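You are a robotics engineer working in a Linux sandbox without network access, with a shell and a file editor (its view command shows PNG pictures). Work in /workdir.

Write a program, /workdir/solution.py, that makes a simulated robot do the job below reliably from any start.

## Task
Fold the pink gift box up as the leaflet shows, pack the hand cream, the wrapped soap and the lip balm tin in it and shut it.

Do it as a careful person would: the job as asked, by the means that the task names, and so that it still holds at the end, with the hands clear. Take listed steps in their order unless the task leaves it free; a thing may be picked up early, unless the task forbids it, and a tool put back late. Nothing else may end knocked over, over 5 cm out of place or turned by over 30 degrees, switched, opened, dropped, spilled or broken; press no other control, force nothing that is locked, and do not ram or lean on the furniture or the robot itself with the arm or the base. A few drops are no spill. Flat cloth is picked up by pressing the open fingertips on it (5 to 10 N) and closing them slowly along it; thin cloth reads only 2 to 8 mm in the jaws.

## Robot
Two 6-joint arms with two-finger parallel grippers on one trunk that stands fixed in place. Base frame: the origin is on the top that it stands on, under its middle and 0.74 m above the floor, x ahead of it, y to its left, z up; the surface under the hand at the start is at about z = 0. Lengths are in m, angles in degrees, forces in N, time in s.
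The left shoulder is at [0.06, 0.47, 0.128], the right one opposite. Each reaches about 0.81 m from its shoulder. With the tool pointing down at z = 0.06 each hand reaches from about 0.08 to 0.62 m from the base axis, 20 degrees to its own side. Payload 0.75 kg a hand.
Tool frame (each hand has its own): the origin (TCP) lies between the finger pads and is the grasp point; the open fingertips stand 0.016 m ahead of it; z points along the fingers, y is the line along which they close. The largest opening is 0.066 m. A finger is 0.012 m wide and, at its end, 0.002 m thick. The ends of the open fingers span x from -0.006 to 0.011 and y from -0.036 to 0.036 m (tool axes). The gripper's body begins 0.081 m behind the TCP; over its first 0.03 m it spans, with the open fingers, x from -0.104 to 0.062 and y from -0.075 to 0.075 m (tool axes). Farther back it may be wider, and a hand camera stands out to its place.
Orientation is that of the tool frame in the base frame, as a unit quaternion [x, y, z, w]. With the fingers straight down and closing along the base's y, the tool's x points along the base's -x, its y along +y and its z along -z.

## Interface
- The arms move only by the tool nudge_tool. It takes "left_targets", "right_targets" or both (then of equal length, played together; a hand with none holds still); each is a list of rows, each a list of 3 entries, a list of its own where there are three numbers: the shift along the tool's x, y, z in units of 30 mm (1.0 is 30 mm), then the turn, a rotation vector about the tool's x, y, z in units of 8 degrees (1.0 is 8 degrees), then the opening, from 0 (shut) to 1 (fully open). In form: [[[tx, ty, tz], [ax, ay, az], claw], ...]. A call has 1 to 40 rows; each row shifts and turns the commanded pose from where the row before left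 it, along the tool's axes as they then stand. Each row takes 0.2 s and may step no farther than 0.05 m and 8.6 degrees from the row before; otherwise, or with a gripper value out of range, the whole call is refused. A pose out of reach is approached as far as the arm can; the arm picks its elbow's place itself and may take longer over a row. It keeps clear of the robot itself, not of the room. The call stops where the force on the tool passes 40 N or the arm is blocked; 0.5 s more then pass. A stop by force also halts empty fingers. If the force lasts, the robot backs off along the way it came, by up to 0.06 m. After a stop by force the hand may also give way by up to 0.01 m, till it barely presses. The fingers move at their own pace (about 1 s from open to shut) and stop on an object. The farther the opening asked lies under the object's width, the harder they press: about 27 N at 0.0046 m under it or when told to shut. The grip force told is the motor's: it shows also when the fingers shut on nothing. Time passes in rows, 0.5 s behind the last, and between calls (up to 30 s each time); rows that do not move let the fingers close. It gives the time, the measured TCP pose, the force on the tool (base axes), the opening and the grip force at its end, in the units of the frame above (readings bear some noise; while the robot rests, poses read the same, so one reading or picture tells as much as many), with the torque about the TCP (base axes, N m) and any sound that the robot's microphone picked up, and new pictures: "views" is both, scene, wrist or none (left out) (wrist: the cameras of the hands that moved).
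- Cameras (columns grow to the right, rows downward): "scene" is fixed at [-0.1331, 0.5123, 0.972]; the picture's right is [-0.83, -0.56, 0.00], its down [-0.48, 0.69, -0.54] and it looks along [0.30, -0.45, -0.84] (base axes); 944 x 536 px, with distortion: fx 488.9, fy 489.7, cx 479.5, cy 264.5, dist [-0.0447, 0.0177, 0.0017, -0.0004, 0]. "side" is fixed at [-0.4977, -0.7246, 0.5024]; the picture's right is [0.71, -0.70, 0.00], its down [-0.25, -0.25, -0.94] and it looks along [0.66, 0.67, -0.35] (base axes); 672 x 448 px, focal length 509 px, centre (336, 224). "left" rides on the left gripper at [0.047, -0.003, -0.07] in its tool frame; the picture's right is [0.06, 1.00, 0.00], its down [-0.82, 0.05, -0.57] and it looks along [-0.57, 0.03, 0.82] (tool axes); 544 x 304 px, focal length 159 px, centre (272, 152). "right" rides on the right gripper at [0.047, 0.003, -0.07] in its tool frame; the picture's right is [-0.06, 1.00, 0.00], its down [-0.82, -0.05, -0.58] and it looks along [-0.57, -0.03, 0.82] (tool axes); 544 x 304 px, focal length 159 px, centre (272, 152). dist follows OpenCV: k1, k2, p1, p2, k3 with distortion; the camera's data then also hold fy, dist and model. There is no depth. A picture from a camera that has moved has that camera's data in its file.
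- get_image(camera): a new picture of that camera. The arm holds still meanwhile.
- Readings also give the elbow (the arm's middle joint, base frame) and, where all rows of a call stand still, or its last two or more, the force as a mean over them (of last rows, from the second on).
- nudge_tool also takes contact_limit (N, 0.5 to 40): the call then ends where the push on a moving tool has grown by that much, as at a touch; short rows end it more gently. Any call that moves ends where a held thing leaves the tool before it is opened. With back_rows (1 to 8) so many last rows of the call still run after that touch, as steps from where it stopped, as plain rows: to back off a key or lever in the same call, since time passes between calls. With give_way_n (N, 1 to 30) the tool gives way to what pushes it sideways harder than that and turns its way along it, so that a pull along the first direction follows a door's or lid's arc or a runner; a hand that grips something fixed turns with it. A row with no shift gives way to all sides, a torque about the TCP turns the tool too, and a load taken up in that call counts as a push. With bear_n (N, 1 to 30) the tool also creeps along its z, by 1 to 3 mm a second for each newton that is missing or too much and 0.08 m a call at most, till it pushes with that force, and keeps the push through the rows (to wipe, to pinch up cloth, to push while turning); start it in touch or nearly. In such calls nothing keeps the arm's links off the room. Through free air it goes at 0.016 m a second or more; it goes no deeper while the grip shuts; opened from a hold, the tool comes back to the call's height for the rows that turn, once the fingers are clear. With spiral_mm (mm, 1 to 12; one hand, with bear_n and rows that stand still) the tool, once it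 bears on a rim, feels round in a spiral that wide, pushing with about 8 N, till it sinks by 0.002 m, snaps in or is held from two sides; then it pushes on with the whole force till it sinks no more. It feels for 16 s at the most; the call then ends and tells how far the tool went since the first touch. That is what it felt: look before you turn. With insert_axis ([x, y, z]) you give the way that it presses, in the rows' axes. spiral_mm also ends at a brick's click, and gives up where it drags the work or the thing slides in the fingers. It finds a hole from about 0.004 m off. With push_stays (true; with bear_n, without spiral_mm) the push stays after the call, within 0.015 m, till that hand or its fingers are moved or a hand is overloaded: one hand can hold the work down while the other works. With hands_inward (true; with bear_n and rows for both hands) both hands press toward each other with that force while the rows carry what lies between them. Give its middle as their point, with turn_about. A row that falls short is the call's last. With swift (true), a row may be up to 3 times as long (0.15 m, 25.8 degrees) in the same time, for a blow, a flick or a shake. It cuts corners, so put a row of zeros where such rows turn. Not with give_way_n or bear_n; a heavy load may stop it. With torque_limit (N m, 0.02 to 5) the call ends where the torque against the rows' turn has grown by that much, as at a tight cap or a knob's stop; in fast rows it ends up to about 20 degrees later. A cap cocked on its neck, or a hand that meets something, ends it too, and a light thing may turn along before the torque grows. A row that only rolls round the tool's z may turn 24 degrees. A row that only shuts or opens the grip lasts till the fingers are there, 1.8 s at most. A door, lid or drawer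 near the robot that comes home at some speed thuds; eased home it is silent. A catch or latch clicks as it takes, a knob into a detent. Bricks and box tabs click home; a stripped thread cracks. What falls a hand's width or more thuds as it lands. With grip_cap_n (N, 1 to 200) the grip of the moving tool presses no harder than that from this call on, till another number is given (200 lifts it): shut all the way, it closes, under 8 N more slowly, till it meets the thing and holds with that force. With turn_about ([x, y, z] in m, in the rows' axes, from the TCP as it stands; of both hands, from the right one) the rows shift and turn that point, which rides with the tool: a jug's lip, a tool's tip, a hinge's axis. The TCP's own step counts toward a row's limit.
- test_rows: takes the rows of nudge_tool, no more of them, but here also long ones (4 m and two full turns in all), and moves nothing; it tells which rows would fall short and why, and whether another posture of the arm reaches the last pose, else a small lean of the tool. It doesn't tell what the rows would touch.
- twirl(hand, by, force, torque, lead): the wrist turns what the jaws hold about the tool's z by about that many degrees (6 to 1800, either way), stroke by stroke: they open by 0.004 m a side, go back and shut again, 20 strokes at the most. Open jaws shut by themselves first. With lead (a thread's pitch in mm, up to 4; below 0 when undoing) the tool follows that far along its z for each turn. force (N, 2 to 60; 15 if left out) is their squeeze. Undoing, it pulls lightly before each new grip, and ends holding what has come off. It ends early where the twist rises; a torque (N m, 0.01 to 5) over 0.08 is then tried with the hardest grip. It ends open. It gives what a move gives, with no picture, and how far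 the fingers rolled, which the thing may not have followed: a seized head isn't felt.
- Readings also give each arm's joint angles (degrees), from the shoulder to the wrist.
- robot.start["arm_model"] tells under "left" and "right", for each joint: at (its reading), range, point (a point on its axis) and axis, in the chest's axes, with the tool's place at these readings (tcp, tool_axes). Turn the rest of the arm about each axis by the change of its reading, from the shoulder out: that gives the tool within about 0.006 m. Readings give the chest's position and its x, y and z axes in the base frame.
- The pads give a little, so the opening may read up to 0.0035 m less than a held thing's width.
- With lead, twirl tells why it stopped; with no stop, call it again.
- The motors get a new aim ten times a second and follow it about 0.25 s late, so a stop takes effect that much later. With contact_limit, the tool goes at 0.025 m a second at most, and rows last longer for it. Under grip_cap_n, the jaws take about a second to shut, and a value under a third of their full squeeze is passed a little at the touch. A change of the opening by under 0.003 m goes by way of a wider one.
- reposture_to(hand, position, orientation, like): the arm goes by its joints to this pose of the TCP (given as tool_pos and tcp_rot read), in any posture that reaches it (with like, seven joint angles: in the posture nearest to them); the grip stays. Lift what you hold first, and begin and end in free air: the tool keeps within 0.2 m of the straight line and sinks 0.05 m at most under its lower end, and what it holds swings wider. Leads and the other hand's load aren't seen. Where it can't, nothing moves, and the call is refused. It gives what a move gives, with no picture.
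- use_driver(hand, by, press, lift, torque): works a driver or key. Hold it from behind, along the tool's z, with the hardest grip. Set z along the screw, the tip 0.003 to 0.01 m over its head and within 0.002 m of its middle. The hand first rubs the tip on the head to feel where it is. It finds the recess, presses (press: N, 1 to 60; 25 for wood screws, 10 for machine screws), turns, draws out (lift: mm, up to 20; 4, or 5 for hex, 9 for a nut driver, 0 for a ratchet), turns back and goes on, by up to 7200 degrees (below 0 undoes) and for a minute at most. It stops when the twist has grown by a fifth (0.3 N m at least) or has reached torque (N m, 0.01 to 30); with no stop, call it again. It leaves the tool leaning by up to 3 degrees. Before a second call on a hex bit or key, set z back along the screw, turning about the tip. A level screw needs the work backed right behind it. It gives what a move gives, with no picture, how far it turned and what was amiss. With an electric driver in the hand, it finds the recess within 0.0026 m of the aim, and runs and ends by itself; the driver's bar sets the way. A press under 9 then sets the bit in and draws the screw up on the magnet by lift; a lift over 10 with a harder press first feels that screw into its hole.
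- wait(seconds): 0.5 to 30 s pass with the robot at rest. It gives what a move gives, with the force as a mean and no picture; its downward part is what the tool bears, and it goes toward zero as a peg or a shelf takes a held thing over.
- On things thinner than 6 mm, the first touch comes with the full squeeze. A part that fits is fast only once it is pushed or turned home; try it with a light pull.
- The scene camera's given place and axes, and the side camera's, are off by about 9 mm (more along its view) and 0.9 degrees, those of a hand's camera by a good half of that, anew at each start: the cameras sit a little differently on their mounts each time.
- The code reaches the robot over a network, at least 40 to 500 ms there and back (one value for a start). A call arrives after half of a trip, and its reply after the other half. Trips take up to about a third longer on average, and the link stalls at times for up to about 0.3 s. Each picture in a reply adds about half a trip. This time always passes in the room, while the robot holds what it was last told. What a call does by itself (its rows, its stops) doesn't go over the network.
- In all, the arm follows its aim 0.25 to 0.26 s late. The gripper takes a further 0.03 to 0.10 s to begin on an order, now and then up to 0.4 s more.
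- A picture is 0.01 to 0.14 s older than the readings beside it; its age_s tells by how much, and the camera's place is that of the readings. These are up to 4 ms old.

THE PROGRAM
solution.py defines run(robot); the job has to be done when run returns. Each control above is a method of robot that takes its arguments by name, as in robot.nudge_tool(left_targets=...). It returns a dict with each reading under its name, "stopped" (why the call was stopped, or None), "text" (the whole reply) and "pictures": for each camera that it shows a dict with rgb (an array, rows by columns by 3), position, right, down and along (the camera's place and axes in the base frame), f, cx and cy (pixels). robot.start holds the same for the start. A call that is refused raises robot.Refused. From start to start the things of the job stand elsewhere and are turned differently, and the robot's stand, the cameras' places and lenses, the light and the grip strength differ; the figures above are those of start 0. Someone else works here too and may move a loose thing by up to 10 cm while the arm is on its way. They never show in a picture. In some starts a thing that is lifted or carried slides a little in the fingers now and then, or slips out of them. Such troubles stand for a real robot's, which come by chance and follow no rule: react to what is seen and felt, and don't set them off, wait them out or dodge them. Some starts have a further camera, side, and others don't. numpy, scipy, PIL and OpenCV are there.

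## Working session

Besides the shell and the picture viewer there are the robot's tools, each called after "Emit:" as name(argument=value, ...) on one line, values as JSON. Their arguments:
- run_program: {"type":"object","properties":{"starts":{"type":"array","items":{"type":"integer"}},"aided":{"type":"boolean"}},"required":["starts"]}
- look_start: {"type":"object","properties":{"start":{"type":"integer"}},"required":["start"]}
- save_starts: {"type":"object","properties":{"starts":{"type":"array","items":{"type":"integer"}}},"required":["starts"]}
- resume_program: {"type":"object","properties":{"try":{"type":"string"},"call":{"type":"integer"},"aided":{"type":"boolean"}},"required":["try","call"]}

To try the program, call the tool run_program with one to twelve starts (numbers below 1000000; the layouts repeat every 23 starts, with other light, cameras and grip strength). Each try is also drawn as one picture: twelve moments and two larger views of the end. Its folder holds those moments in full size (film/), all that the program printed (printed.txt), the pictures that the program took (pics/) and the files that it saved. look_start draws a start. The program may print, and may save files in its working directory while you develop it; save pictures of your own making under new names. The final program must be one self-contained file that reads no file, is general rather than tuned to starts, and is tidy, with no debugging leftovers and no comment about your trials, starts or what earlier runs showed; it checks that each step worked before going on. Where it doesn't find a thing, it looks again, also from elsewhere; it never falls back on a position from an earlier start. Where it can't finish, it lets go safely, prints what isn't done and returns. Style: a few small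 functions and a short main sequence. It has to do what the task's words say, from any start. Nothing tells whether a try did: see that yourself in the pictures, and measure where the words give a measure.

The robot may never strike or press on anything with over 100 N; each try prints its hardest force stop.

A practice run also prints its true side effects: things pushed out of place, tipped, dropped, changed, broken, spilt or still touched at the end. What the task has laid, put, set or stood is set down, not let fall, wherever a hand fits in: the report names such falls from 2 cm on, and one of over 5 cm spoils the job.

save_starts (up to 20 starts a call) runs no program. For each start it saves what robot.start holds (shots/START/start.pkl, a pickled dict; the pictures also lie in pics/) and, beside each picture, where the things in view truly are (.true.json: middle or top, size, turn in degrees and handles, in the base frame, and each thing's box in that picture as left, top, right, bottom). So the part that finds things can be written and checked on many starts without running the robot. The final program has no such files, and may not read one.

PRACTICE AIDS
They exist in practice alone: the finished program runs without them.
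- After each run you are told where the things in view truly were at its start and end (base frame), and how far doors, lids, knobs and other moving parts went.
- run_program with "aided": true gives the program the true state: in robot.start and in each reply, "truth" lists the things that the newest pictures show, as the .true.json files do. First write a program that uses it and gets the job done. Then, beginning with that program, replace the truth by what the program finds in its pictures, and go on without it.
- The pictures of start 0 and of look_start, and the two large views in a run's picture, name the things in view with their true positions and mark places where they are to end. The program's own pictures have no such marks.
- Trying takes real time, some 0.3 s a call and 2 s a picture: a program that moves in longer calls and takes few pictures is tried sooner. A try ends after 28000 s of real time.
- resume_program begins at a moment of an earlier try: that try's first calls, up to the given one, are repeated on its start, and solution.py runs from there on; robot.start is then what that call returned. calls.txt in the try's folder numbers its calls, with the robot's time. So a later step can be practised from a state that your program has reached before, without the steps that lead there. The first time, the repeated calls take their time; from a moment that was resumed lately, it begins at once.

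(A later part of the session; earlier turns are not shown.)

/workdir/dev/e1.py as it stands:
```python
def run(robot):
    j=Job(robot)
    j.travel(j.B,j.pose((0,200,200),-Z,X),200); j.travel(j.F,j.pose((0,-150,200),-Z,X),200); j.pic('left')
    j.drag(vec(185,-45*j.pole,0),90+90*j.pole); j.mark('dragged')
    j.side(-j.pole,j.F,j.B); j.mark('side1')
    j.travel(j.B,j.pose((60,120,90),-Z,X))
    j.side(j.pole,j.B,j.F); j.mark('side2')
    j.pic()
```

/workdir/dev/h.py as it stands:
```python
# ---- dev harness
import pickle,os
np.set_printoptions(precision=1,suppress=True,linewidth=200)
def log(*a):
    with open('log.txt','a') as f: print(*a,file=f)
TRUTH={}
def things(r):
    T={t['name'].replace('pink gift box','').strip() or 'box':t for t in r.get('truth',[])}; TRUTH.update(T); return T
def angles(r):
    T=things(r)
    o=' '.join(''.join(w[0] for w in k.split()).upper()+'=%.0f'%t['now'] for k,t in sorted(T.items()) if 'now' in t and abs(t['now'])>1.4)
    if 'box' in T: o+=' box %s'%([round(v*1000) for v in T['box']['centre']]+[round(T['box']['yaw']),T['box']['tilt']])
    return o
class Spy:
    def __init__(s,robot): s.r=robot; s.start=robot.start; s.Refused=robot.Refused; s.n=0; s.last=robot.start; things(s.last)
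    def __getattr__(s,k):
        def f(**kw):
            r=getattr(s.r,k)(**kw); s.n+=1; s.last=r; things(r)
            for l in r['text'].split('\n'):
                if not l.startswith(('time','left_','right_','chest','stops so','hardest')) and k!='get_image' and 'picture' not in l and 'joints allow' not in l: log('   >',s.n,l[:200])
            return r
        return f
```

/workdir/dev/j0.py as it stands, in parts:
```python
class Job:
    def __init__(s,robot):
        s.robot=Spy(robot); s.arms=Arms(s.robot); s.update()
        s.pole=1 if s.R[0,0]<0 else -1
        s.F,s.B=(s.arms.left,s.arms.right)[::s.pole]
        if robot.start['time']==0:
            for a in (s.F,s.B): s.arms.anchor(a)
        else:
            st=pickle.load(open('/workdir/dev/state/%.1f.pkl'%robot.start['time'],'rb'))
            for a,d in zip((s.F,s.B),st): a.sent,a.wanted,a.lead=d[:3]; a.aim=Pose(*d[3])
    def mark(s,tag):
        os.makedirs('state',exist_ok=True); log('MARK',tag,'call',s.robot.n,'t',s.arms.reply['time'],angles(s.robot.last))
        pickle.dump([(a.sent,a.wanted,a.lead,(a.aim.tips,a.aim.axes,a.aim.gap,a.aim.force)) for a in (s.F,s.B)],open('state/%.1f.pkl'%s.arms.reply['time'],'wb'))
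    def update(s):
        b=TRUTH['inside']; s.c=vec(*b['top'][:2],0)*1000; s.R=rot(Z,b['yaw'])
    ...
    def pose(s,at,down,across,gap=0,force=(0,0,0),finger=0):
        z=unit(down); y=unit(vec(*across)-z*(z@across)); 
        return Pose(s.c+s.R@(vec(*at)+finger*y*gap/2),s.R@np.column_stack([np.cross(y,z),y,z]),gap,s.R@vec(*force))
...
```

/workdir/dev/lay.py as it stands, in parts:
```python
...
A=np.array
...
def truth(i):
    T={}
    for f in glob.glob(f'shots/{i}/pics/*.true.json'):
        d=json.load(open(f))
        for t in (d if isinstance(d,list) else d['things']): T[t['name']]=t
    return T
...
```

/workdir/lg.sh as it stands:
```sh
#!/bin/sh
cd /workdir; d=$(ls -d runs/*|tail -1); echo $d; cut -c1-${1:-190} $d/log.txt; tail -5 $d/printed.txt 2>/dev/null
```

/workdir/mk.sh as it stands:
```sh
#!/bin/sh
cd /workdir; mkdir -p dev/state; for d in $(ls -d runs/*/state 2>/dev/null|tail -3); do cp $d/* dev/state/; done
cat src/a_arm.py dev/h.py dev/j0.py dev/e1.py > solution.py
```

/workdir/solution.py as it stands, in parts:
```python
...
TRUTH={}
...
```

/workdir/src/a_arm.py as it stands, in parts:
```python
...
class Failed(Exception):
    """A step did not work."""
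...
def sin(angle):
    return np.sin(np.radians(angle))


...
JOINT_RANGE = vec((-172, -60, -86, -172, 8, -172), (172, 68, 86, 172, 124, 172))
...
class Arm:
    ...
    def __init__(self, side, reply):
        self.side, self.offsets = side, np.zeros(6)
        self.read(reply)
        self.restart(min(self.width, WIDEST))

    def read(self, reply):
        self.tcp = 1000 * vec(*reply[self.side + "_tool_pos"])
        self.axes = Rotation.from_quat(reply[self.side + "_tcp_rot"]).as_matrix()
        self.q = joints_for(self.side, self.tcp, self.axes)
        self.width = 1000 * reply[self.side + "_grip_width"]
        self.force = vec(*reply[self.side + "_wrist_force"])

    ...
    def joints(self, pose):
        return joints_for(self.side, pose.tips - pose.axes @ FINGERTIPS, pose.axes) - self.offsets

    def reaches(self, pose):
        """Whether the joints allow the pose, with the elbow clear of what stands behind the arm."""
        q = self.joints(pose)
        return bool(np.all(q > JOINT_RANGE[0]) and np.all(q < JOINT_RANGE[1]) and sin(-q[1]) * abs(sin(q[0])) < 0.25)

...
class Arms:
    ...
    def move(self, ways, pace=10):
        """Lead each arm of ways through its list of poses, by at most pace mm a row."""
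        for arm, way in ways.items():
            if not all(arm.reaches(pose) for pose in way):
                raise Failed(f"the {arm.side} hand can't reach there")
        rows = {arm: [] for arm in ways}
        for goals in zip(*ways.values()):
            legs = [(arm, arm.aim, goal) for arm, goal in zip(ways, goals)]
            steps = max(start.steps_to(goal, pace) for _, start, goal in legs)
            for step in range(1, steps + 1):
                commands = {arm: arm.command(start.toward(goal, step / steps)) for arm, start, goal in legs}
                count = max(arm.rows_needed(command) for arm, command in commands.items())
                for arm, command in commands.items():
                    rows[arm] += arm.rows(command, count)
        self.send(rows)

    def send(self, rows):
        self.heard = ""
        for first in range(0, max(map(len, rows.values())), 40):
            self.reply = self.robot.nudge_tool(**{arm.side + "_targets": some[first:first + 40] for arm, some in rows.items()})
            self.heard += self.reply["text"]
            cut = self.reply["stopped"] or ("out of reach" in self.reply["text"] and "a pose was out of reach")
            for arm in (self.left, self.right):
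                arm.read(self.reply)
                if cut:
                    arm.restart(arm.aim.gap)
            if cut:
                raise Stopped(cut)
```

```bash
cd /workdir && python - <<'E'
s=open('src/a_arm.py').read()
s=s.replace("self.side, self.offsets = side, np.zeros(6)","self.side, self.offsets, self.room_behind = side, np.zeros(6), 300")
s=s.replace("""        return bool(np.all(q > JOINT_RANGE[0]) and np.all(q < JOINT_RANGE[1]) and sin(-q[1]) * abs(sin(q[0])) < 0.25)""",
"""        elbow_back = 300 * sin(-q[1]) * abs(sin(q[0]))
        return bool(np.all(q > JOINT_RANGE[0]) and np.all(q < JOINT_RANGE[1]) and elbow_back < self.room_behind)""")
s=s.replace("""            if not all(arm.reaches(pose) for pose in way):
                raise Failed(f"the {arm.side} hand can't reach there")""","""            for pose in way:
                if not arm.reaches(pose):
                    raise Failed(f"the {arm.side} hand can't reach {pose.tips.round()} with joints {arm.joints(pose).round()}")""")
open('src/a_arm.py','w').write(s)
s=open('dev/j0.py').read()
s=s.replace("        if robot.start['time']==0:","        s.F.room_behind=65\n        if robot.start['time']==0:")
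s=s.replace("open('state/%.1f.pkl'%s.arms.reply['time'],'wb'))","open('state/%.1f.pkl'%s.arms.reply['time'],'wb'))\n        pickle.dump(({k:v for k,v in s.arms.reply.items() if k!='pictures'},TRUTH),open('state/%s.rep'%tag,'wb'))")
open('dev/j0.py','w').write(s)
E
cat > dry.py <<'E'
# dry run of solution.py on an ideal robot: dry.py START | dry.py TAG
import sys,pickle,json,runpy,os,copy,numpy as np,shutil
from scipy.spatial.transform import Rotation as Ro
a=sys.argv[1]
if a.isdigit():
    st=pickle.load(open(f'shots/{a}/start.pkl','rb')); t=json.load(open(f'shots/{a}/pics/000_scene.true.json'))
    st['truth']=t if isinstance(t,list) else t['things']
else:
    st,T=pickle.load(open(f'dev/state/{a}.rep','rb')); st['truth']=list(T.values())
class R:
    class Refused(Exception): pass
    def __init__(s): s.start=st; s.r=dict(st); s.r['text']=''; s.r['stopped']=None; s.n=0
    def out(s): s.n+=1; return dict(s.r)
    def get_image(s,**k): return s.out()
    def wait(s,**k): return s.out()
    def reposture_to(s,hand,position,orientation): s.r[hand+'_tool_pos']=position; s.r[hand+'_tcp_rot']=orientation; return s.out()
    def nudge_tool(s,**k):
        for h in ('left','right'):
            p=np.array(s.r[h+'_tool_pos']); Q=Ro.from_quat(s.r[h+'_tcp_rot'])
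            for d,w,c in k.get(h+'_targets',[]):
                p=p+Q.apply(d)*0.03; Q=Q*Ro.from_rotvec(np.radians(w)*8); s.r[h+'_grip_width']=c*0.066
            s.r[h+'_tool_pos']=list(p); s.r[h+'_tcp_rot']=list(Q.as_quat())
        s.r['time']+=0.5+0.2*max(len(k.get(h+'_targets',[])) for h in ('left','right')); return s.out()
shutil.rmtree('/tmp/dry',ignore_errors=True); os.makedirs('/tmp/dry'); os.chdir('/tmp/dry'); r=R()
try: runpy.run_path('/workdir/solution.py')['run'](r); print('dry ok',r.n,'calls',round(r.r['time']),'s')
except Exception:
    import traceback; print(''.join(traceback.format_exc().splitlines(True)[-14:]).replace('~','').replace('^','')); sys.exit(1)
E
./mk.sh; python dry.py 5
```

```text
dry ok 70 calls 147 s
```

Emit:
run_program(starts=[5], aided=true)

```text
start 5: the program ran to its end; ended at 164 s after 70 calls; force stops 0; side effects: gift is still touched; picture: runs/027_start5/film.png
truly, at the start (base frame, m): pink gift box middle [0.166, -0.078, 0.002], turned -175.0 degrees; hand cream middle [0.233, 0.257, 0.019], turned -99.0 degrees; pink gift box inside top [0.166, -0.079, 0.003], turned -175.0 degrees; wrapped soap middle [0.16, 0.268, 0.019], turned -99.0 degrees; lip balm tin middle [0.085, 0.28, 0.019], turned -99.0 degrees; pink gift box left front ear middle [0.264, 0.043, 0.002], turned to -0.0 degrees (shut 90.0, open 0.0); pink gift box left side middle [0.273, -0.069, 0.002], turned to -0.0 degrees (shut 90.0, open 0.0); gift box leaflet middle [0.501, 0.029, 0.133], turned -83.0 degrees; pink gift box front wall middle [0.157, 0.034, 0.002], turned to -0.0 degrees (shut 90.0, open 0.0); pink gift box wall top middle [0.155, 0.063, 0.002], turned to -0.0 degrees (shut 90.0, open 0.0); pink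 gift box inner wall middle [0.153, 0.091, 0.002], turned to -0.0 degrees (shut 90.0, open 0.0); pink gift box left back ear middle [0.282, -0.181, 0.002], turned to 0.0 degrees (shut 90.0, open 0.0); pink gift box back wall middle [0.175, -0.19, 0.002], turned to -0.0 degrees (shut 90.0, open 0.0); pink gift box right front ear middle [0.05, 0.026, 0.002], turned to -0.0 degrees (shut 90.0, open 0.0); pink gift box right side middle [0.059, -0.086, 0.002], turned to -0.0 degrees (shut 90.0, open 0.0); gift goods board middle [0.158, 0.268, 0.005], turned -99.0 degrees
truly, at the end (base frame, m): pink gift box middle [0.176, -0.046, 0.002], turned -173.0 degrees; hand cream middle [0.233, 0.257, 0.019], turned -99.0 degrees; pink gift box inside top [0.176, -0.048, 0.003], turned -173.0 degrees; wrapped soap middle [0.16, 0.268, 0.019], turned -99.0 degrees; lip balm tin middle [0.085, 0.28, 0.019], turned -99.0 degrees; pink gift box left side middle [0.283, -0.032, 0.002], turned to 0.1 degrees (shut 90.0, open 0.0); pink gift box front wall middle [0.162, 0.065, 0.002], turned to 0.1 degrees (shut 90.0, open 0.0); pink gift box right side middle [0.07, -0.06, 0.002], turned to 0.0 degrees (shut 90.0, open 0.0); pink gift box left front ear middle [0.268, 0.079, 0.002], turned to 0.0 degrees (shut 90.0, open 0.0); pink gift box right back ear middle [0.085, -0.171, 0.002], turned to 0.1 degrees (shut 90.0, open 0.0); pink gift box wall top middle [0.158, 0.094, 0.002], turned to 0.3 degrees (shut 90.0, open 0.0); pink gift box back wall middle [0.191, -0.157, 0.002], turned to 0.0 degrees (shut 90.0, open 0.0); pink gift box left back ear middle [0.297, -0.143, 0.002], turned to 0.1 degrees (shut 90.0, open 0.0); pink gift box inner wall middle [0.154, 0.122, 0.002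], turned to -0.0 degrees (shut 90.0, open 0.0); pink gift box right front ear middle [0.056, 0.052, 0.002], turned to 0.1 degrees (shut 90.0, open 0.0); pink gift box right lid wing middle [0.109, -0.279, 0.002], turned to 0.1 degrees (shut 90.0, open 0.0)
truly, parts that move: pink gift box left front ear turns from 90 (shut) to 0 (open) degrees: -0 at the start, -0 to -0 on the way, 0 at the end; pink gift box left side turns from 90 (shut) to 0 (open) degrees: -0 at the start, -0 to 7.6 on the way, 0.1 at the end; pink gift box front wall turns from 90 (shut) to 0 (open) degrees: -0 at the start, -0.1 to 0.2 on the way, 0.1 at the end; pink gift box wall top turns from 90 (shut) to 0 (open) degrees: -0 at the start, -0 to 0.4 on the way, 0.3 at the end; pink gift box inner wall turns from 90 (shut) to 0 (open) degrees: -0 at the start, -0 to -0 on the way, -0 at the end; pink gift box left back ear turns from 90 (shut) to 0 (open) degrees: 0 at the start, 0 to 0.1 on the way, 0.1 at the end; pink gift box back wall turns from 90 (shut) to 0 (open) degrees: -0 at the start, -0 to 0.1 on the way, 0 at the end; pink gift box right front ear turns from 90 (shut) to 0 (open) degrees: -0 at the start, -0 to 0.1 on the way, 0.1 at the end
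```

```bash
cd /workdir && ./lg.sh
```

```text
runs/027_start5
drag F want [   0. -110.    4.] err [ 0.1 -0.7  2.8] w 0.0 F [-0.6 -0.8 17.4]  box [166, -78, 2, -175, 0]
drag B want [ -0. 170.   4.] err [ 0.8  1.5 -0.6] w 0.0 F [-0.4 -0.4 10.3]  box [166, -78, 2, -175, 0]
drag F want [  -0. -110.    4.] err [ 3.1 -0.2  2.3] w 0.0 F [1.1 2.2 3.3]  box [181, -48, 2, -179, 0]
drag B want [ -0. 170.   4.] err [ 0.2  3.2 -0.5] w 0.0 F [ 2.3  5.9 10. ]  box [181, -48, 2, -179, 0]
drag F want [  -6.  -113.9   40. ] err [-0.7 -0.3 -1.1] w 0.0 F [-0.3  0.6 -2.6]  box [181, -48, 2, -179, 0]
MARK dragged call 10 t 23.1  box [181, -48, 2, -179, 0]
hold B want [35.  15.   5.9] err [ 1.5  2.4 -0.7] w 0.0 F [-2.7 -7.1 17.8]  box [181, -49, 2, -179, 0]
 down F want [-105.   -35.     4.7] err [-0.1  0.4  2.2] w 65.6 F [-1.9  1.2 11. ]  box [181, -49, 2, -179, 0]
 in F want [-99.  -35.    4.7] err [2.2 0.4 2.5] w 66.0 F [-13.7   7.2   3.3]  box [181, -49, 2, -179, 0]
 lift F want [-97.9 -35.2  16.1] err [ 1.9 -1.2 -3.6] w 66.0 F [-11.8   3.2  -1.8] LS=6 box [180, -49, 2, -178, 0]
 lift F want [-92.3 -35.5  30.7] err [20.2  4.3 -3.4] w 66.0 F [-2.5  5.1 -0.5]  box [180, -49, 2, -178, 0]
 free F want [-107.3  -35.3   26.9] err [1.1 1.3 0.7] w 66.0 F [ 2.8 -5.1 -0.3]  box [180, -49, 2, -178, 0]
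 down F want [-105.   -35.     4.7] err [-1.1 -0.1  2.3] w 65.6 F [-0.3 -0.5  7. ]  box [180, -49, 2, -178, 0]
 in F want [-99.  -35.    4.7] err [ 3.1 -0.8  2.7] w 65.7 F [-9.7 -0.6  0.7]  box [179, -48, 2, -177, 0]
 lift F want [-97.9 -35.2  16.1] err [ 2.9 -1.9 -2.3] w 65.7 F [-11.8   5.4  -2.7] LS=7 box [179, -48, 2, -177, 0]
 lift F want [-92.3 -35.5  30.7] err [21.4  3.7 -3.2] w 65.7 F [-1.8  5.3 -0.3]  box [178, -48, 2, -177, 0]
 free F want [-107.3  -35.3   26.9] err [-0.9  0.3  1.3] w 65.7 F [ 1.9 -5.   0. ]  box [178, -48, 2, -177, 0]
 down F want [-105.   -35.     4.7] err [-0.2  0.   2.9] w 65.7 F [-1.5  0.3  1.6]  box [178, -48, 2, -177, 0]
 in F want [-99.  -35.    4.7] err [2.2 1.1 2.4] w 65.7 F [-10.7   3.7  -1.2]  box [178, -48, 2, -177, 0]
 lift F want [-97.9 -35.2  16.1] err [ 2.8 -1.7 -3.1] w 65.7 F [-11.    1.2  -1.9] LS=6 box [177, -48, 2, -176, 0]
 lift F want [-92.3 -35.5  30.7] err [22.   2.7 -2.1] w 65.7 F [-3.1  5.2  0.1]  box [178, -48, 2, -175, 0]
 free F want [-107.3  -35.3   26.9] err [ 1.3 -1.3  0.3] w 65.7 F [ 2.2 -4.7  0.4]  box [178, -48, 2, -175, 0]
 down F want [-105.   -35.     4.7] err [0.5 0.1 3.2] w 65.7 F [0.3 1.1 1.3]  box [178, -48, 2, -175, 0]
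 in F want [-99.  -35.    4.7] err [2.6 0.4 2.4] w 65.7 F [-11.4   5.    1.8]  box [177, -48, 2, -175, 0]
 lift F want [-97.9 -35.2  16.1] err [ 3.  -2.1 -2.5] w 65.7 F [-11.9   2.9  -2.2] LS=8 box [176, -47, 2, -175, 0]
 lift F want [-92.3 -35.5  30.7] err [23.3  3.2 -2.8] w 65.7 F [-1.6  5.  -1.1]  box [176, -47, 2, -174, 0]
 free F want [-107.3  -35.3   26.9] err [ 0.1 -1.6  1.5] w 65.7 F [ 2.3 -4.8 -0.4]  box [176, -47, 2, -174, 0]
 lift2 F want [-82.2 -35.7  38.9] err [12.7  2.3 -1.2] w 65.7 F [-2.5  4.8  0.2]  box [176, -47, 2, -174, 0]
 over F want [-39.1 -35.6  30. ] err [ 4.4 -0.1 -1. ] w 30.2 F [-1.1  3.4  0.3]  box [176, -48, 2, -174, 0]
 over F want [-36.8 -35.6  27.5] err [11.7 -1.8 -5.6] w 30.2 F [-1.1  0.5  0.8]  box [176, -48, 2, -174, 0]
 free F want [-84.  -35.5  89.7] err [-0.6  0.4 -0.1] w 30.2 F [ 0.7  0.  -2.5]  box [176, -48, 2, -174, 0]
MARK side1 call 39 t 91.8  box [176, -48, 2, -174, 0]
hold F want [-35.  -15.    5.9] err [1.  1.4 3.8] w 0.1 F [-3.1  7.8 18.1]  box [176, -48, 2, -174, 0]
 down B want [105.   35.    4.7] err [ 0.3 -0.7  2.1] w 65.7 F [-0.3 -0.4  1.3]  box [176, -48, 2, -174, 0]
 in B want [99.  35.   4.7] err [2.1 0.4 0.7] w 65.9 F [11.7  1.4  4.3]  box [175, -47, 2, -174, 0]
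 lift B want [97.9 35.2 16.1] err [-13.3   0.9   2.4] w 65.8 F [-0.2 -2.7 -1.2]  box [176, -47, 2, -174, 0]
 lift B want [92.3 35.5 30.7] err [-12.    1.7   0.4] w 65.8 F [-0.1 -2.8 -0.9]  box [176, -47, 2, -174, 0]
 free B want [107.3  35.3  26.9] err [-0.5  0.5  0.7] w 65.8 F [0.1 3.  0. ]  box [175, -47, 2, -174, 0]
 down B want [105.   35.    4.7] err [-0.4 -0.4  1.1] w 65.8 F [-0.2 -0.5  1.2]  box [175, -47, 2, -174, 0]
 in B want [99.  35.   4.7] err [1.7 0.4 0.6] w 66.1 F [12.7  4.6  3.7]  box [175, -47, 2, -174, 0]
 lift B want [97.9 35.2 16.1] err [ 1.5  1.3 -2. ] w 66.1 F [11.4 -2.3 -2.8] RS=10 box [176, -47, 2, -174, 0]
 lift B want [92.3 35.5 30.7] err [-12.1   3.7   0.3] w 65.7 F [-0.4 -2.6 -1.3]  box [176, -47, 2, -173, 0]
 free B want [107.3  35.3  26.9] err [0.2 0.6 0.2] w 65.7 F [ 0.   2.9 -1. ]  box [176, -47, 2, -173, 0]
 down B want [105.   35.    4.7] err [-0.2  0.2  1. ] w 65.7 F [ 1.2 -1.2  6.7]  box [176, -47, 2, -173, 0]
 in B want [99.  35.   4.7] err [1.4 0.5 0.6] w 66.0 F [12.4  4.7  3.7]  box [176, -47, 2, -173, 0]
 lift B want [97.9 35.2 16.1] err [-7.   1.8  0.7] w 65.8 F [-0.3 -3.3 -0.8]  box [176, -47, 2, -173, 0]
 lift B want [92.3 35.5 30.7] err [-13.2   3.6  -0.1] w 65.8 F [ 0.3 -2.8 -0.3]  box [176, -46, 2, -173, 0]
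 free B want [107.3  35.3  26.9] err [-0.4 -0.2 -0.2] w 65.8 F [ 1.   2.7 -0.4]  box [176, -46, 2, -173, 0]
 down B want [105.   35.    4.7] err [ 0.3 -0.1  0.9] w 65.6 F [0.5 0.6 4.9]  box [176, -46, 2, -173, 0]
 in B want [99.  35.   4.7] err [1.  0.4 0.5] w 66.0 F [11.8  3.4  3.9]  box [176, -46, 2, -173, 0]
 lift B want [97.9 35.2 16.1] err [-10.2   2.7  -0.3] w 65.9 F [-0.6 -3.3 -1.8]  box [177, -46, 2, -173, 0]
 lift B want [92.3 35.5 30.7] err [-12.1   3.8  -0.2] w 65.9 F [-0.2 -3.1 -0.2]  box [177, -46, 2, -173, 0]
 free B want [107.3  35.3  26.9] err [ 0.6  0.5 -0.4] w 65.9 F [-0.3  2.3  0.1]  box [176, -46, 2, -173, 0]
 lift2 B want [82.2 35.7 38.9] err [-6.   2.6 -0.7] w 65.7 F [ 0.1 -3.3 -0.2]  box [176, -46, 2, -173, 0]
 over B want [39.1 35.6 30. ] err [-1.7  1.7 -1.9] w 30.0 F [0.9 0.8 0.2]  box [176, -46, 2, -173, 0]
 over B want [36.8 35.6 27.5] err [-2.9  6.  -5.8] w 30.0 F [ 0.  -0.5  1.1]  box [176, -46, 2, -173, 0]
 free B want [84.  35.5 89.7] err [ 1.3  0.4 -0.4] w 30.0 F [-0.7  0.4 -2. ]  box [176, -46, 2, -173, 0]
MARK side2 call 69 t 163.2  box [176, -46, 2, -173, 0]
```

```bash
cd /workdir && for r in 007 008 009 010 011; do echo == $r; awk '/^def run/,0' runs/${r}_start5/solution.py | cut -c1-200 | head -32; done
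```

```text
== 007
def run(robot):
    L,R=Arm(robot,'left'),Arm(robot,'right'); F=true_frame(robot.start)
    L.reset([0.25,0.2,0.25],DOWN); R.reset([0.22,-0.15,0.22],DOWN); L.show('reset',F); R.show('reset',F)
    Rr=F.ax([0,-0.5,-1],[1,0,0]); 
    R.go([(F(0,100,150),Rr,1),(F(-20,50,25),Rr)]); R.show('above',F)
    for z in (5,0,-4,-8,-12):
        R.go([(F(-20,50,z),)],step=0.005); R.show('press',F)
    Rl=F.ax([0.6,0.2,-1],[-1,0,0])
    L.pt=TIP+[0,0.033,0]
    L.go([(F(-130,-100,120),Rl,1),(F(-148,-20,20),Rl)],views='both'); L.show('above',F)
    for z in (8,4,0,-4):
        L.go([(F(-148,-20,z),)],step=0.005); L.show('down',F)
    for x in range(-140,-119,5):
        L.go([(F(x,-20,z),)]); L.show('in',F)
    for k in range(1,9):
        L.go([(F(x+k*2,-20,z+3*k),)]); L.show('up',F)
    L.go([(L.ctip(),)],views='both')
== 008
def run(robot):
    L,R=Arm(robot,'left'),Arm(robot,'right'); F=true_frame(robot.start)
    L.reset([0.25,0.2,0.25],DOWN); R.reset([0.22,-0.15,0.22],DOWN)
    Rr=F.ax([0,-0.5,-1],[1,0,0]); 
    R.go([(F(0,100,150),Rr,1),(F(20,70,25),Rr)]); R.show('above',F)
    R.go([(F(20,70,-2),)],step=0.005); R.show('press',F)
    Rl=F.ax([0.6,0.2,-1],[-1,0,0])
    L.pt=TIP+[0,0.033,0]
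    L.go([(F(-130,-100,120),Rl,1),(F(-143,-40,20),Rl)],views='both'); L.show('above',F)
    L.go([(F(-143,-40,4),)],step=0.005); L.show('down',F)
    L.go([(F(-122,-40,2),)],step=0.005); L.show('in',F)
    for k in range(1,10):
        L.go([(F(-122+k*k*0.25,-40,2+3*k),)]); L.show('up',F)
    L.go([(L.ctip(),)],views='both'); log(L.r['right_wrist_force'])
== 009
def run(robot):
    L,R=Arm(robot,'left'),Arm(robot,'right'); F=true_frame(robot.start)
    L.reset([0.25,0.2,0.25],DOWN); R.reset([0.22,-0.15,0.22],DOWN)
    Rr=F.ax([0,-0.15,-1],[1,0,0]); 
    R.go([(F(0,100,150),Rr,1),(F(20,75,25),Rr)]); R.show('above',F)
    R.go([(F(20,75,-2),)],step=0.005); R.show('press',F)
    L.pt=TIP+[0,0.033,0]
    for lean in (5,25,45,58):
        F=true_frame(R.r if lean==5 else L.r)
        Rl=F.ax([np.tan(np.radians(lean)),0,-1],[-1,0,0])
        L.go([(F(-140,-75,60),Rl,1),(F(-143,-70,20),Rl)],views='both' if lean==5 else None); L.show('above%d'%lean,F)
        L.go([(F(-143,-70,2),)],step=0.005); L.show('down',F)
        L.go([(F(-116,-70,1),)],step=0.005,views='wrist'); L.show('in',F)
        for k in range(1,7):
            L.go([(F(-116+k*k*0.25,-70,2+3*k),)]); L.show('up',F)
        if things(L.r)['left side']['now']>5: break
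    L.go([(L.ctip(),)],views='both'); log(L.r['right_wrist_force'])
== 010
def run(robot):
    L,R=Arm(robot,'left'),Arm(robot,'right'); F=true_frame(robot.start)
    L.reset([0.25,0.2,0.25],DOWN); R.reset([0.22,-0.15,0.22],DOWN)
    Rr=F.ax([0,-0.6,-1],[1,0,0]); 
    R.go([(F(0,100,150),Rr,1),(F(-5,45,25),Rr)]); R.show('above',F)
    R.go([(F(-5,45,-1),)],step=0.005); R.show('press',F)
    L.pt=TIP+[0,0.033,0]
    F=true_frame(R.r)
    lean=lambda a:F.ax([np.tan(np.radians(a)),0.1,-1],[-1,0,0])
    arc=lambda r,a:F(-81.5-r*np.cos(np.radians(a)),-65,1.5+r*np.sin(np.radians(a)))
    L.go([(F(-140,-75,100),lean(8),1),(F(-140,-65,20),)],views='both'); L.show('above',F)
    L.low=True
    L.go([(F(-140,-65,3),)],step=0.005); L.show('down',F)
    L.go([(F(-118,-65,3),)],step=0.005); L.show('in',F)
    L.low=False
    for k in range(1,9):
        L.go([(F(-118+k*k*0.1,-65,2+3*k),lean(8+k))]); L.show('up',F)
    L.go([(L.ctip(),)],views='both')
    for a in (45,60,90,110,130,150):
        L.go([(arc(35,a),)],step=0.005); L.show('fold%d'%a,F)
        L.go([(arc(35,b),) for b in range(a,10,-10)],step=0.01); L.show('free',F)
        log(angles(robot.wait(seconds=10)))
        L.go([(arc(35,b),) for b in range(20,a,10)],step=0.01)
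    L.go([(L.ctip(),)],views='both'); log(L.r['right_wrist_force'])
== 011
def run(robot):
    L,R=Arm(robot,'left'),Arm(robot,'right'); F=true_frame(robot.start)
    L.reset([0.25,0.2,0.25],DOWN); R.reset([0.22,-0.15,0.22],DOWN)
    Rr=F.ax([0,-0.6,-1],[1,0,0]); 
    R.go([(F(0,100,150),Rr,1),(F(-5,45,25),Rr)]); R.show('above',F)
    R.go([(F(-5,45,-5),)],step=0.005); R.show('press',F)
    L.pt=TIP+[0,0.033,0]
    F=true_frame(R.r)
    lean=lambda a:F.ax([np.tan(np.radians(a)),0.1,-1],[-1,0,0])
    arc=lambda r,a:F(-81.5-r*np.cos(np.radians(a)),-60,1.5+r*np.sin(np.radians(a)))
    L.go([(F(-140,-75,100),lean(3),1),(F(-140,-60,20),)],views='both'); L.show('above',F)
    L.low=True
    L.go([(F(-140,-60,3),)],step=0.005); L.show('down',F)
    L.go([(F(-108,-60,2),)],step=0.005); L.show('in',F)
    L.low=False
    for a in (10,20,30,40,50,60,70):
        L.go([(arc(50,a)+F.R[:,0]*0.024*np.cos(np.radians(a))**2,lean(3+a/5))],step=0.005); L.show('up',F)
    L.go([(L.ctip(),)],views='both')
    if things(L.r)['left side']['now']<25: return
    L.go([(F(-145,-60,50),),(F(-140,-60,8),)]); L.show('off',F)
    for a in (60,90,110,130,150):
        L.go([(arc(32,b),) for b in range(10,a+1,10)],step=0.01); L.show('fold%d'%a,F)
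        L.go([(arc(32,b),) for b in range(a,9,-10)],step=0.01); L.show('free',F)
        log(angles(robot.wait(seconds=10)))
    L.go([(L.ctip(),)],views='both'); log(L.r['right_wrist_force'])
```

```bash
cd /workdir && grep -E "above|down|in |up" runs/009_start5/log.txt | cut -c1-170 | awk 'NR>1' | grep -v "^above " | awk '{c[$1]++; if($1!="up" || c[$1]%2==0) print}' | head -30; for r in 012 013 014 015 016 017 018; do echo == $r; awk '/^def run/,0' runs/${r}_start5/solution.py | grep -E "for |lean|bear|cap" | cut -c1-170 | head -8; done
```

```text
above5 l 14.3 want [-143.  -70.   20.] err [ 2.  -0.9 -3.8] F [-1.2  0.9  1. ] qe [ 0.1 -0.3  0.1 -0.1 -0.3  0.1]  box [167, -75, 2, -176.0, 0]
down l 16.0 want [-143.  -70.    2.] err [ 1.8 -0.6 -0.4] F [ 1.1 -3.8 10.5] qe [ 0.1  0.   0.2 -0.2 -0.5  0.1]  box [167, -75, 2, -176.0, 0]
in l 17.9 want [-116.  -70.    1.] err [-9.4 -4.5  1.4] F [-6.2  3.7 -1.2] qe [-1.1 -2.7 -0.2 -0.8 -0.   0. ]  box [165, -74, 2, -174.0, 0]
up l 19.8 want [-115.  -70.    8.] err [-9.6 -5.  -1. ] F [-4.1 -1.6 -3.7] qe [-1.2 -3.  -1.  -0.7  0.5 -0.1] BW=2 LBE=2 RBE=2 box [164, -74, 4, -174.0, 2]
up l 21.6 want [-112.  -70.   14.] err [-12.1  -5.   -0.2] F [-6.  -1.4 -2.6] qe [-1.3 -3.  -0.9 -0.8  0.5 -0. ] BW=4 LBE=4 LS=2 RBE=4 box [164, -74, 7, -174.0, 4]
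up l 23.5 want [-107.  -70.   20.] err [ 0.3 -0.5  2.2] F [-0.6  3.9 -1.1] qe [-0.1 -2.7 -0.4 -0.2  0.3  0. ] LS=1 RBE=1 box [164, -74, 2, -174.0, 0]
above25 l 25.2 want [-143.  -70.   20.] err [-0.1 -1.9 -4.1] F [-1.5  1.   1.5] qe [ 0.  -0.3  0.1 -0.2 -0.3  0.1] LS=1 RBE=1 box [164, -73, 2, -174.0, 0]
down l 26.7 want [-143.  -70.    2.] err [-1.  -1.8 -1.5] F [-1.5 -0.6 10.9] qe [-0.2 -0.2  0.3  0.  -0.6  0.2] LS=1 RBE=1 box [164, -73, 2, -174.0, 0]
in l 28.7 want [-116.  -70.    1.] err [-10.3  -1.8   2.2] F [-7.1  5.  -0.7] qe [-1.2 -3.   0.4 -0.6 -0.1 -0.4] LS=1 RBE=1 box [162, -74, 2, -173.0, 0]
up l 30.6 want [-115.  -70.    8.] err [-0.6 -0.5  0.8] F [ 1.1  0.6 -2.2] qe [-0.2 -3.1 -0.7 -0.3  0.2 -0.3] RBE=1 box [161, -73, 2, -172.0, 0]
up l 32.5 want [-112.  -70.   14.] err [-1.7  1.3  3.7] F [-2.1  3.9 -0.9] qe [-0.3 -2.8 -0.3 -0.2  0.4 -0.5] RBE=1 box [161, -73, 2, -172.0, 0]
up l 34.3 want [-107.  -70.   20.] err [ 0.2 -0.8  1.4] F [-1.3  4.5 -1. ] qe [-0.2 -2.8 -0.1 -0.2  0.3 -0.1] RBE=1 box [161, -73, 2, -172.0, 0]
above45 l 36.0 want [-143.  -70.   20.] err [ 0.  -4.1 -7.8] F [ 3.2 -4.9  0.5] qe [ 0.1 -0.5 -0.7 -0.1 -0.3  0.1] RBE=1 box [161, -73, 2, -172.0, 0]
down l 37.5 want [-143.  -70.    2.] err [-1.7 -1.7 -2.5] F [-2.   0.6  6. ] qe [ 0.  -0.1  0.2 -0.1 -0.3  0.3] RBE=1 box [161, -73, 2, -172.0, 0]
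in l 39.5 want [-116.  -70.    1.] err [-1.7 -0.1  1.9] F [-3.5  6.   0.1] qe [-0.2 -2.9  0.1 -0.6 -0.1  0. ] RBE=1 box [161, -73, 2, -172.0, 0]
up l 41.4 want [-115.  -70.    8.] err [-0.7 -0.7  1.3] F [-2.5  2.5 -1.6] qe [-0.2 -3.1 -0.2 -0.4  0.2 -0.2] RBE=1 box [161, -73, 2, -172.0, 0]
up l 43.2 want [-112.  -70.   14.] err [ 0.  -0.7  1.6] F [-3.   6.3 -0.8] qe [-0.2 -2.9 -0.1 -0.4  0.3 -0. ] RBE=1 box [161, -73, 2, -172.0, 0]
up l 45.0 want [-107.  -70.   20.] err [ 0.1 -0.9  1. ] F [-3.9  6.2  0. ] qe [-0.2 -3.   0.  -0.4  0.  -0.1] RBE=1 box [161, -73, 2, -172.0, 0]
above58 l 46.5 want [-143.  -70.   20.] err [-0.7 -0.2  0.3] F [ 3.3 -5.5  0.9] qe [ 0.2 -0.1  0.1 -0.1 -0.6  0.6] RBE=1 box [161, -73, 2, -172.0, 0]
down l 48.0 want [-143.  -70.    2.] err [ 1.6 -0.1 -0.5] F [-0.2  0.4  1.7] qe [ 0.3  0.5 -0.5 -0.1  0.2 -0.1] RBE=1 box [161, -73, 2, -172.0, 0]
in l 49.9 want [-116.  -70.    1.] err [-1.5 -0.5  1.5] F [-3.5  6.4 -1.4] qe [-0.2 -2.8 -0.3 -0.3  0.2  0.1] RBE=1 box [161, -73, 2, -172.0, 0]
up l 51.8 want [-115.  -70.    8.] err [ 0.5 -2.7 -0.6] F [-0.7  2.2 -2. ] qe [-0.1 -3.1 -0.4 -0.6  0.2 -0.1] RBE=1 box [161, -73, 2, -172.0, 0]
up l 53.9 want [-112.  -70.   14.] err [-0.1 -1.6  0.9] F [-3.6  4.5 -1.4] qe [-0.2 -3.  -0.3 -0.5  0.1 -0.4] RBE=1 box [161, -73, 2, -172.0, 0]
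up l 55.6 want [-107.  -70.   20.] err [-0.9  0.4  1.2] F [-3.6  5.7 -0.7] qe [-0.2 -3.5  0.7 -0.2 -0.5  0.1] RBE=1 box [161, -73, 2, -172.0, 0]
== 012
    lean=lambda a:F.ax([-np.tan(np.radians(a)),0,-1],[1,0,0])
    R.go([(F(-72,20,120),lean(-2),1),(F(-73,20,25),)]); R.show('above',F)
    R.go([(F(-73,20,5),None,0)],grip_cap_n=8); w=R.r['right_grip_width']; R.show('pinch %.4f'%w,F)
    for a in range(5,51,5):
        R.go([(p,lean(a))]); R.show('roll %d %.4f %.1f'%(a,R.r['right_grip_width'],R.r['right_finger_force']),F)
== 013
    lean=lambda a,t=0,y=0:F.R@rv([0,0,1],y)@axes([np.tan(np.radians(a)),t,-1],[-1,0,0])
    L.go([(F(-140,-75,100),lean(3),1)],views='both')
    V=[('wedge45',lambda a:lean(45),1),('wedge58',lambda a:lean(58),1),('follow',lambda a:lean(1-min(a,25)),1),('corner',lambda a:lean(3,0.15,-20),1),('corner2',lambda a:
    for name,ori,slow in V:
        W=[(arc(50,a)+F.R[:,0]*0.024*np.cos(np.radians(a))**2,ori(a)) for a in (8,14,20,26,32,40,50,60)]
            for i,w in enumerate(W):
    L.go([(F(-145,-60,50),lean(15)),(F(-140,-60,8),)]); L.show('off',F)
    for a in (60,90,110,130,150):
== 014
    lean=lambda a,t=0,y=0:F.R@rv([0,0,1],y)@axes([np.tan(np.radians(a)),t,-1],[-1,0,0])
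    L.go([(F(-140,-75,100),lean(3),1)],views='both')
    V=[('hard',lambda a:lean(2),1),('hardfast',lambda a:lean(2),0),('follow',lambda a:lean(1-min(a,25)),1),('corner',lambda a:lean(3,0.15,-20),1)]
    for name,ori,slow in V:
        W=[(arc(50,a)+F.R[:,0]*0.042*np.cos(np.radians(a))**2-[0,0,0.012*np.sin(np.radians(a))],ori(a)) for a in (8,14,20,26,32,40,50,60)]
            for i,w in enumerate(W):
    L.go([(F(-145,Y,50),lean(15)),(F(-140,Y,8),)]); L.show('off',F)
    for a in (60,90,110,130,150):
== 015
    lean=lambda a,t=0,y=0:F.R@rv([0,0,1],y)@axes([np.tan(np.radians(a)),t,-1],[-1,0,0])
    L.go([(F(-140,-75,100),lean(3),1)],views='both')
    V=[('fast8',lambda a:lean(4),22),('fast5',lambda a:lean(4),14),('fastlean',lambda a:lean(14),18)]
    for name,ori,push in V:
        W=[(arc(50,a)+F.R[:,0]*push/1000*np.cos(np.radians(a))**2-[0,0,0.004*np.sin(np.radians(a))],ori(a)) for a in (5,20,35,50)]
        L.go([(F(-105,-155,30),lean(4,0,90))],views='both')
        for a in (5,15,25,35,50,70,90):
    L.go([(F(-145,Y,50),lean(15)),(F(-140,Y,8),)]); L.show('off',F)
== 016
    lean=lambda a,t=0,y=0:F.R@rv([0,0,1],y)@axes([np.tan(np.radians(a)),t,-1],[-1,0,0])
    L.go([(ear(75,25),lean(4,0,90))])
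    for a in (90,110,130,150):
        L.go([(ear(45,b),) for b in range(30,a+1,10)],step=0.01); L.show('fold%d'%a,F)
        L.go([(ear(45,b),) for b in range(a,29,-10)],step=0.01); L.show('free',F)
    for a in (80,60,40):
        L.go([(ear(45,b),) for b in range(140,a-1,-10)],step=0.01); L.show('back%d'%a,F)
        L.go([(ear(45,b),) for b in range(a,141,10)],step=0.01); L.show('free',F)
== 017
    lean=lambda a,t=0,y=0:F.R@rv([0,0,1],y)@axes([np.tan(np.radians(a)),t,-1],[-1,0,0])
    L.go([(F(-145,Y,60),lean(35),0),(F(-142,Y,15),)]); L.low=True
    for a in (45,60,75,90):
        L.go([(arc(38,a),lean(20,0.2))],step=0.01); L.show('fold%d'%a,F)
    L.go([(arc(38,b),) for b in range(90,19,-10)],step=0.01,views='both'); L.show('free',F)
    L.go([(arc(38,b),) for b in range(20,91,10)],step=0.01)
    for a in (105,120,135,150,165,180,195):
        L.go([(arc(38,a),lean(10,0.2))],step=0.01); L.show('fold%d'%a,F)
== 018
    lean=lambda a,t=0,y=0:F.R@rv([0,0,1],y)@axes([np.tan(np.radians(a)),t,-1],[-1,0,0])
    L.go([(F(-140,-75,100),lean(3),1)],views='both')
    for name,ori,push in [('p20',lambda a:lean(3),20),('p26',lambda a:lean(3),26),('p20f',lambda a:lean(2-a),20),('p20l',lambda a:lean(12),20)]:
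        for l in (0.4,0.2,0.0):
        for i,a in enumerate(range(6,41,3)):
    L.go([(F(-145,Y,50),lean(15))],views='both'); sh('off')
```

```bash
cd /workdir && cat dev/lay.py | head -40; python - <<'E'
import json
t=json.load(open('/workdir/shots/5/pics/000_scene.true.json'))
t=t if isinstance(t,list) else t['things']
for x in t:
    if 'leaflet' in x['name'] or 'board' in x['name'] or x['name'].endswith('left side'): print(x)
E
```

```text
import json,glob,numpy as np,cv2
A=np.array
H=[(0,-196.5),(76.5,-200),(80,-146),(121,-145.5),(131.3,-126),(132.7,82),(131.3,120.5),(121,139.5),(85,139.5),(88,146),(110,171),(120,188.5),(120,276),(78,293),(72,299),(60.5,342)]
O=A(H+[(-x,y) for x,y in H[::-1]])/1000
def R(d): d=np.radians(d); return A([[np.cos(d),-np.sin(d)],[np.sin(d),np.cos(d)]])
def truth(i):
    T={}
    for f in glob.glob(f'shots/{i}/pics/*.true.json'):
        d=json.load(open(f))
        for t in (d if isinstance(d,list) else d['things']): T[t['name']]=t
    return T
if __name__=='__main__':
  ims=[]
  for i in range(23):
    T=truth(i); im=np.full((330,250,3),255,np.uint8); px=lambda P:np.int32(A(P)*[300,-300]+[70,165])
    b=T['pink gift box inside']; cv2.fillPoly(im,[px(O@R(b['yaw']).T+b['top'][:2])],(200,170,240))
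    for k,t in T.items():
        if 'pink' not in k and 'size' in t: cv2.polylines(im,[px(A([[1,1],[1,-1],[-1,-1],[-1,1]])*t['size'][:2]/2@R(t['yaw']).T+t['centre'][:2])],True,(0,0,0))
    for c,r in (((0,0),12),((0.06,0.47),30),((0.06,-0.47),30)): cv2.circle(im,tuple(map(int,px(c))),r,(90,90,90),1)
    s=1 if abs(b['yaw'])>90 else -1
    cv2.polylines(im,[px(O*[1,-s]+[0.2,-0.04*s])],True,(255,0,0)); cv2.putText(im,str(i),(3,15),0,0.5,(0,0,255)); ims.append(im)
  ims.append(im*0); cv2.imwrite('t.png',np.vstack([np.hstack(ims[i:i+8]) for i in (0,8,16)]))
{'name': 'pink gift box left side', 'centre': [0.273, -0.069, 0.002], 'moves': 'turns', 'axis': [0.08, -1.0, 0.0], 'pivot': [0.247, -0.071, 0.002], 'now': -0.0, 'shut_open': [90.0, 0.0], 'box': [414, 171, 495, 245]}
{'name': 'gift box leaflet', 'centre': [0.501, 0.029, 0.133], 'size': [0.42, 0.193, 0.265], 'yaw': -83.0, 'tilt': 0, 'foot_top_z': [0.0, 0.265], 'box': [152, -13, 433, 285]}
{'name': 'gift goods board', 'centre': [0.158, 0.268, 0.005], 'size': [0.14, 0.236, 0.009], 'yaw': -99.0, 'tilt': 0, 'foot_top_z': [0.0, 0.009], 'box': [277, 305, 453, 478]}
```

View /workdir/start0/pics/000_side.png

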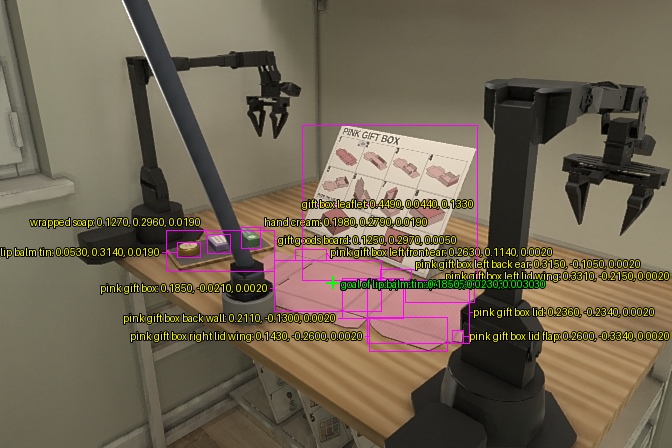

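```bash
cd /workdir && python - <<'E'
import sys; sys.path.insert(0,'dev')
from lay import *
im=np.full((900,900,3),255,np.uint8); px=lambda P:np.int32(A(P)*[900,-900]+[330,440])
for i in range(23):
    T=truth(i); b=T['pink gift box inside']; s=1 if abs(b['yaw'])>90 else -1
    out=[i,[round(v*1000) for v in b['top'][:2]],b['yaw']]
    for k,c in (('gift box leaflet',(0,0,200)),('gift goods board',(0,130,0))):
        if k not in T: continue
        t=T[k]; P=(A([[1,1],[1,-1],[-1,-1],[-1,1]])*t['size'][:2]/2@R(t['yaw']).T+t['centre'][:2])*[1,s]
        cv2.polylines(im,[px(P)],True,c if s>0 else (200,100,0))
        Q=P[np.argsort(abs(P[:,0] if 'leaf' in k else P[:,1]))[:2]]; out.append(np.round(Q*1000).astype(int).tolist())
    print(*out)
for c,r in (((0,0),42),((0.06,0.47),70),((0.06,-0.47),70)): cv2.circle(im,tuple(map(int,px(c))),r,(90,90,90),1)
cv2.polylines(im,[px(O*[1,-1]+[0.185,-0.04])],True,(255,0,255),2); cv2.imwrite('t.png',cv2.resize(im,None,fx=.8,fy=.8,interpolation=cv2.INTER_AREA))
E
```

```text
0 [185, -23] -166.0 [[345, -163], [360, 257]] [[223, 201], [-6, 258]]
1 [185, -104] 170.0 [[250, 182], [17, 219]]
2 [166, -36] -179.0 [[329, -184], [373, 234]] [[60, 177], [288, 238]]
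3 [220, -23] 173.0 [[73, 193], [308, 218]]
4 [199, -33] -156.0 [[353, 102], [440, -308]] [[255, 182], [35, 267]]
5 [166, -79] -175.0 [[380, 226], [431, -191]] [[264, 180], [31, 217]]
6 [180, -46] -178.0 [[327, -146], [414, 264]]
7 [198, -89] 152.0 [[392, -124], [421, 295]] [[42, 207], [278, 211]]
8 [159, -64] -169.0 [[394, -168], [423, 251]] [[65, 194], [292, 259]]
9 [186, -90] 176.0 [[338, -258], [367, 161]] [[287, 210], [52, 235]]
10 [172, -58] 168.0 [[330, 97], [431, -310]] [[41, 195], [272, 240]]
11 [217, -42] 31.0 [[20, 187], [248, 248]]
12 [193, 55] -29.0 [[64, 199], [295, 244]]
13 [188, -48] 149.0 [[27, 209], [262, 217]]
14 [199, -109] -147.0 [[239, 178], [8, 227]]
15 [195, -7] 179.0 [[373, -305], [388, 115]] [[44, 184], [266, 265]]
16 [181, -29] -161.0 [[328, 136], [394, -279]] [[269, 189], [40, 246]]
17 [219, -24] -155.0 [[396, 181], [447, -236]] [[284, 227], [48, 227]]
18 [157, 18] 12.0 [[40, 192], [267, 257]]
19 [234, -104] 178.0 [[355, 106], [442, -304]]
20 [209, -105] -170.0 [[327, 143], [363, -276]]
21 [198, -101] 173.0 [[374, 139], [433, -277]] [[291, 207], [56, 232]]
22 [208, -115] 148.0 [[403, 253], [432, -166]] [[277, 181], [41, 193]]
```

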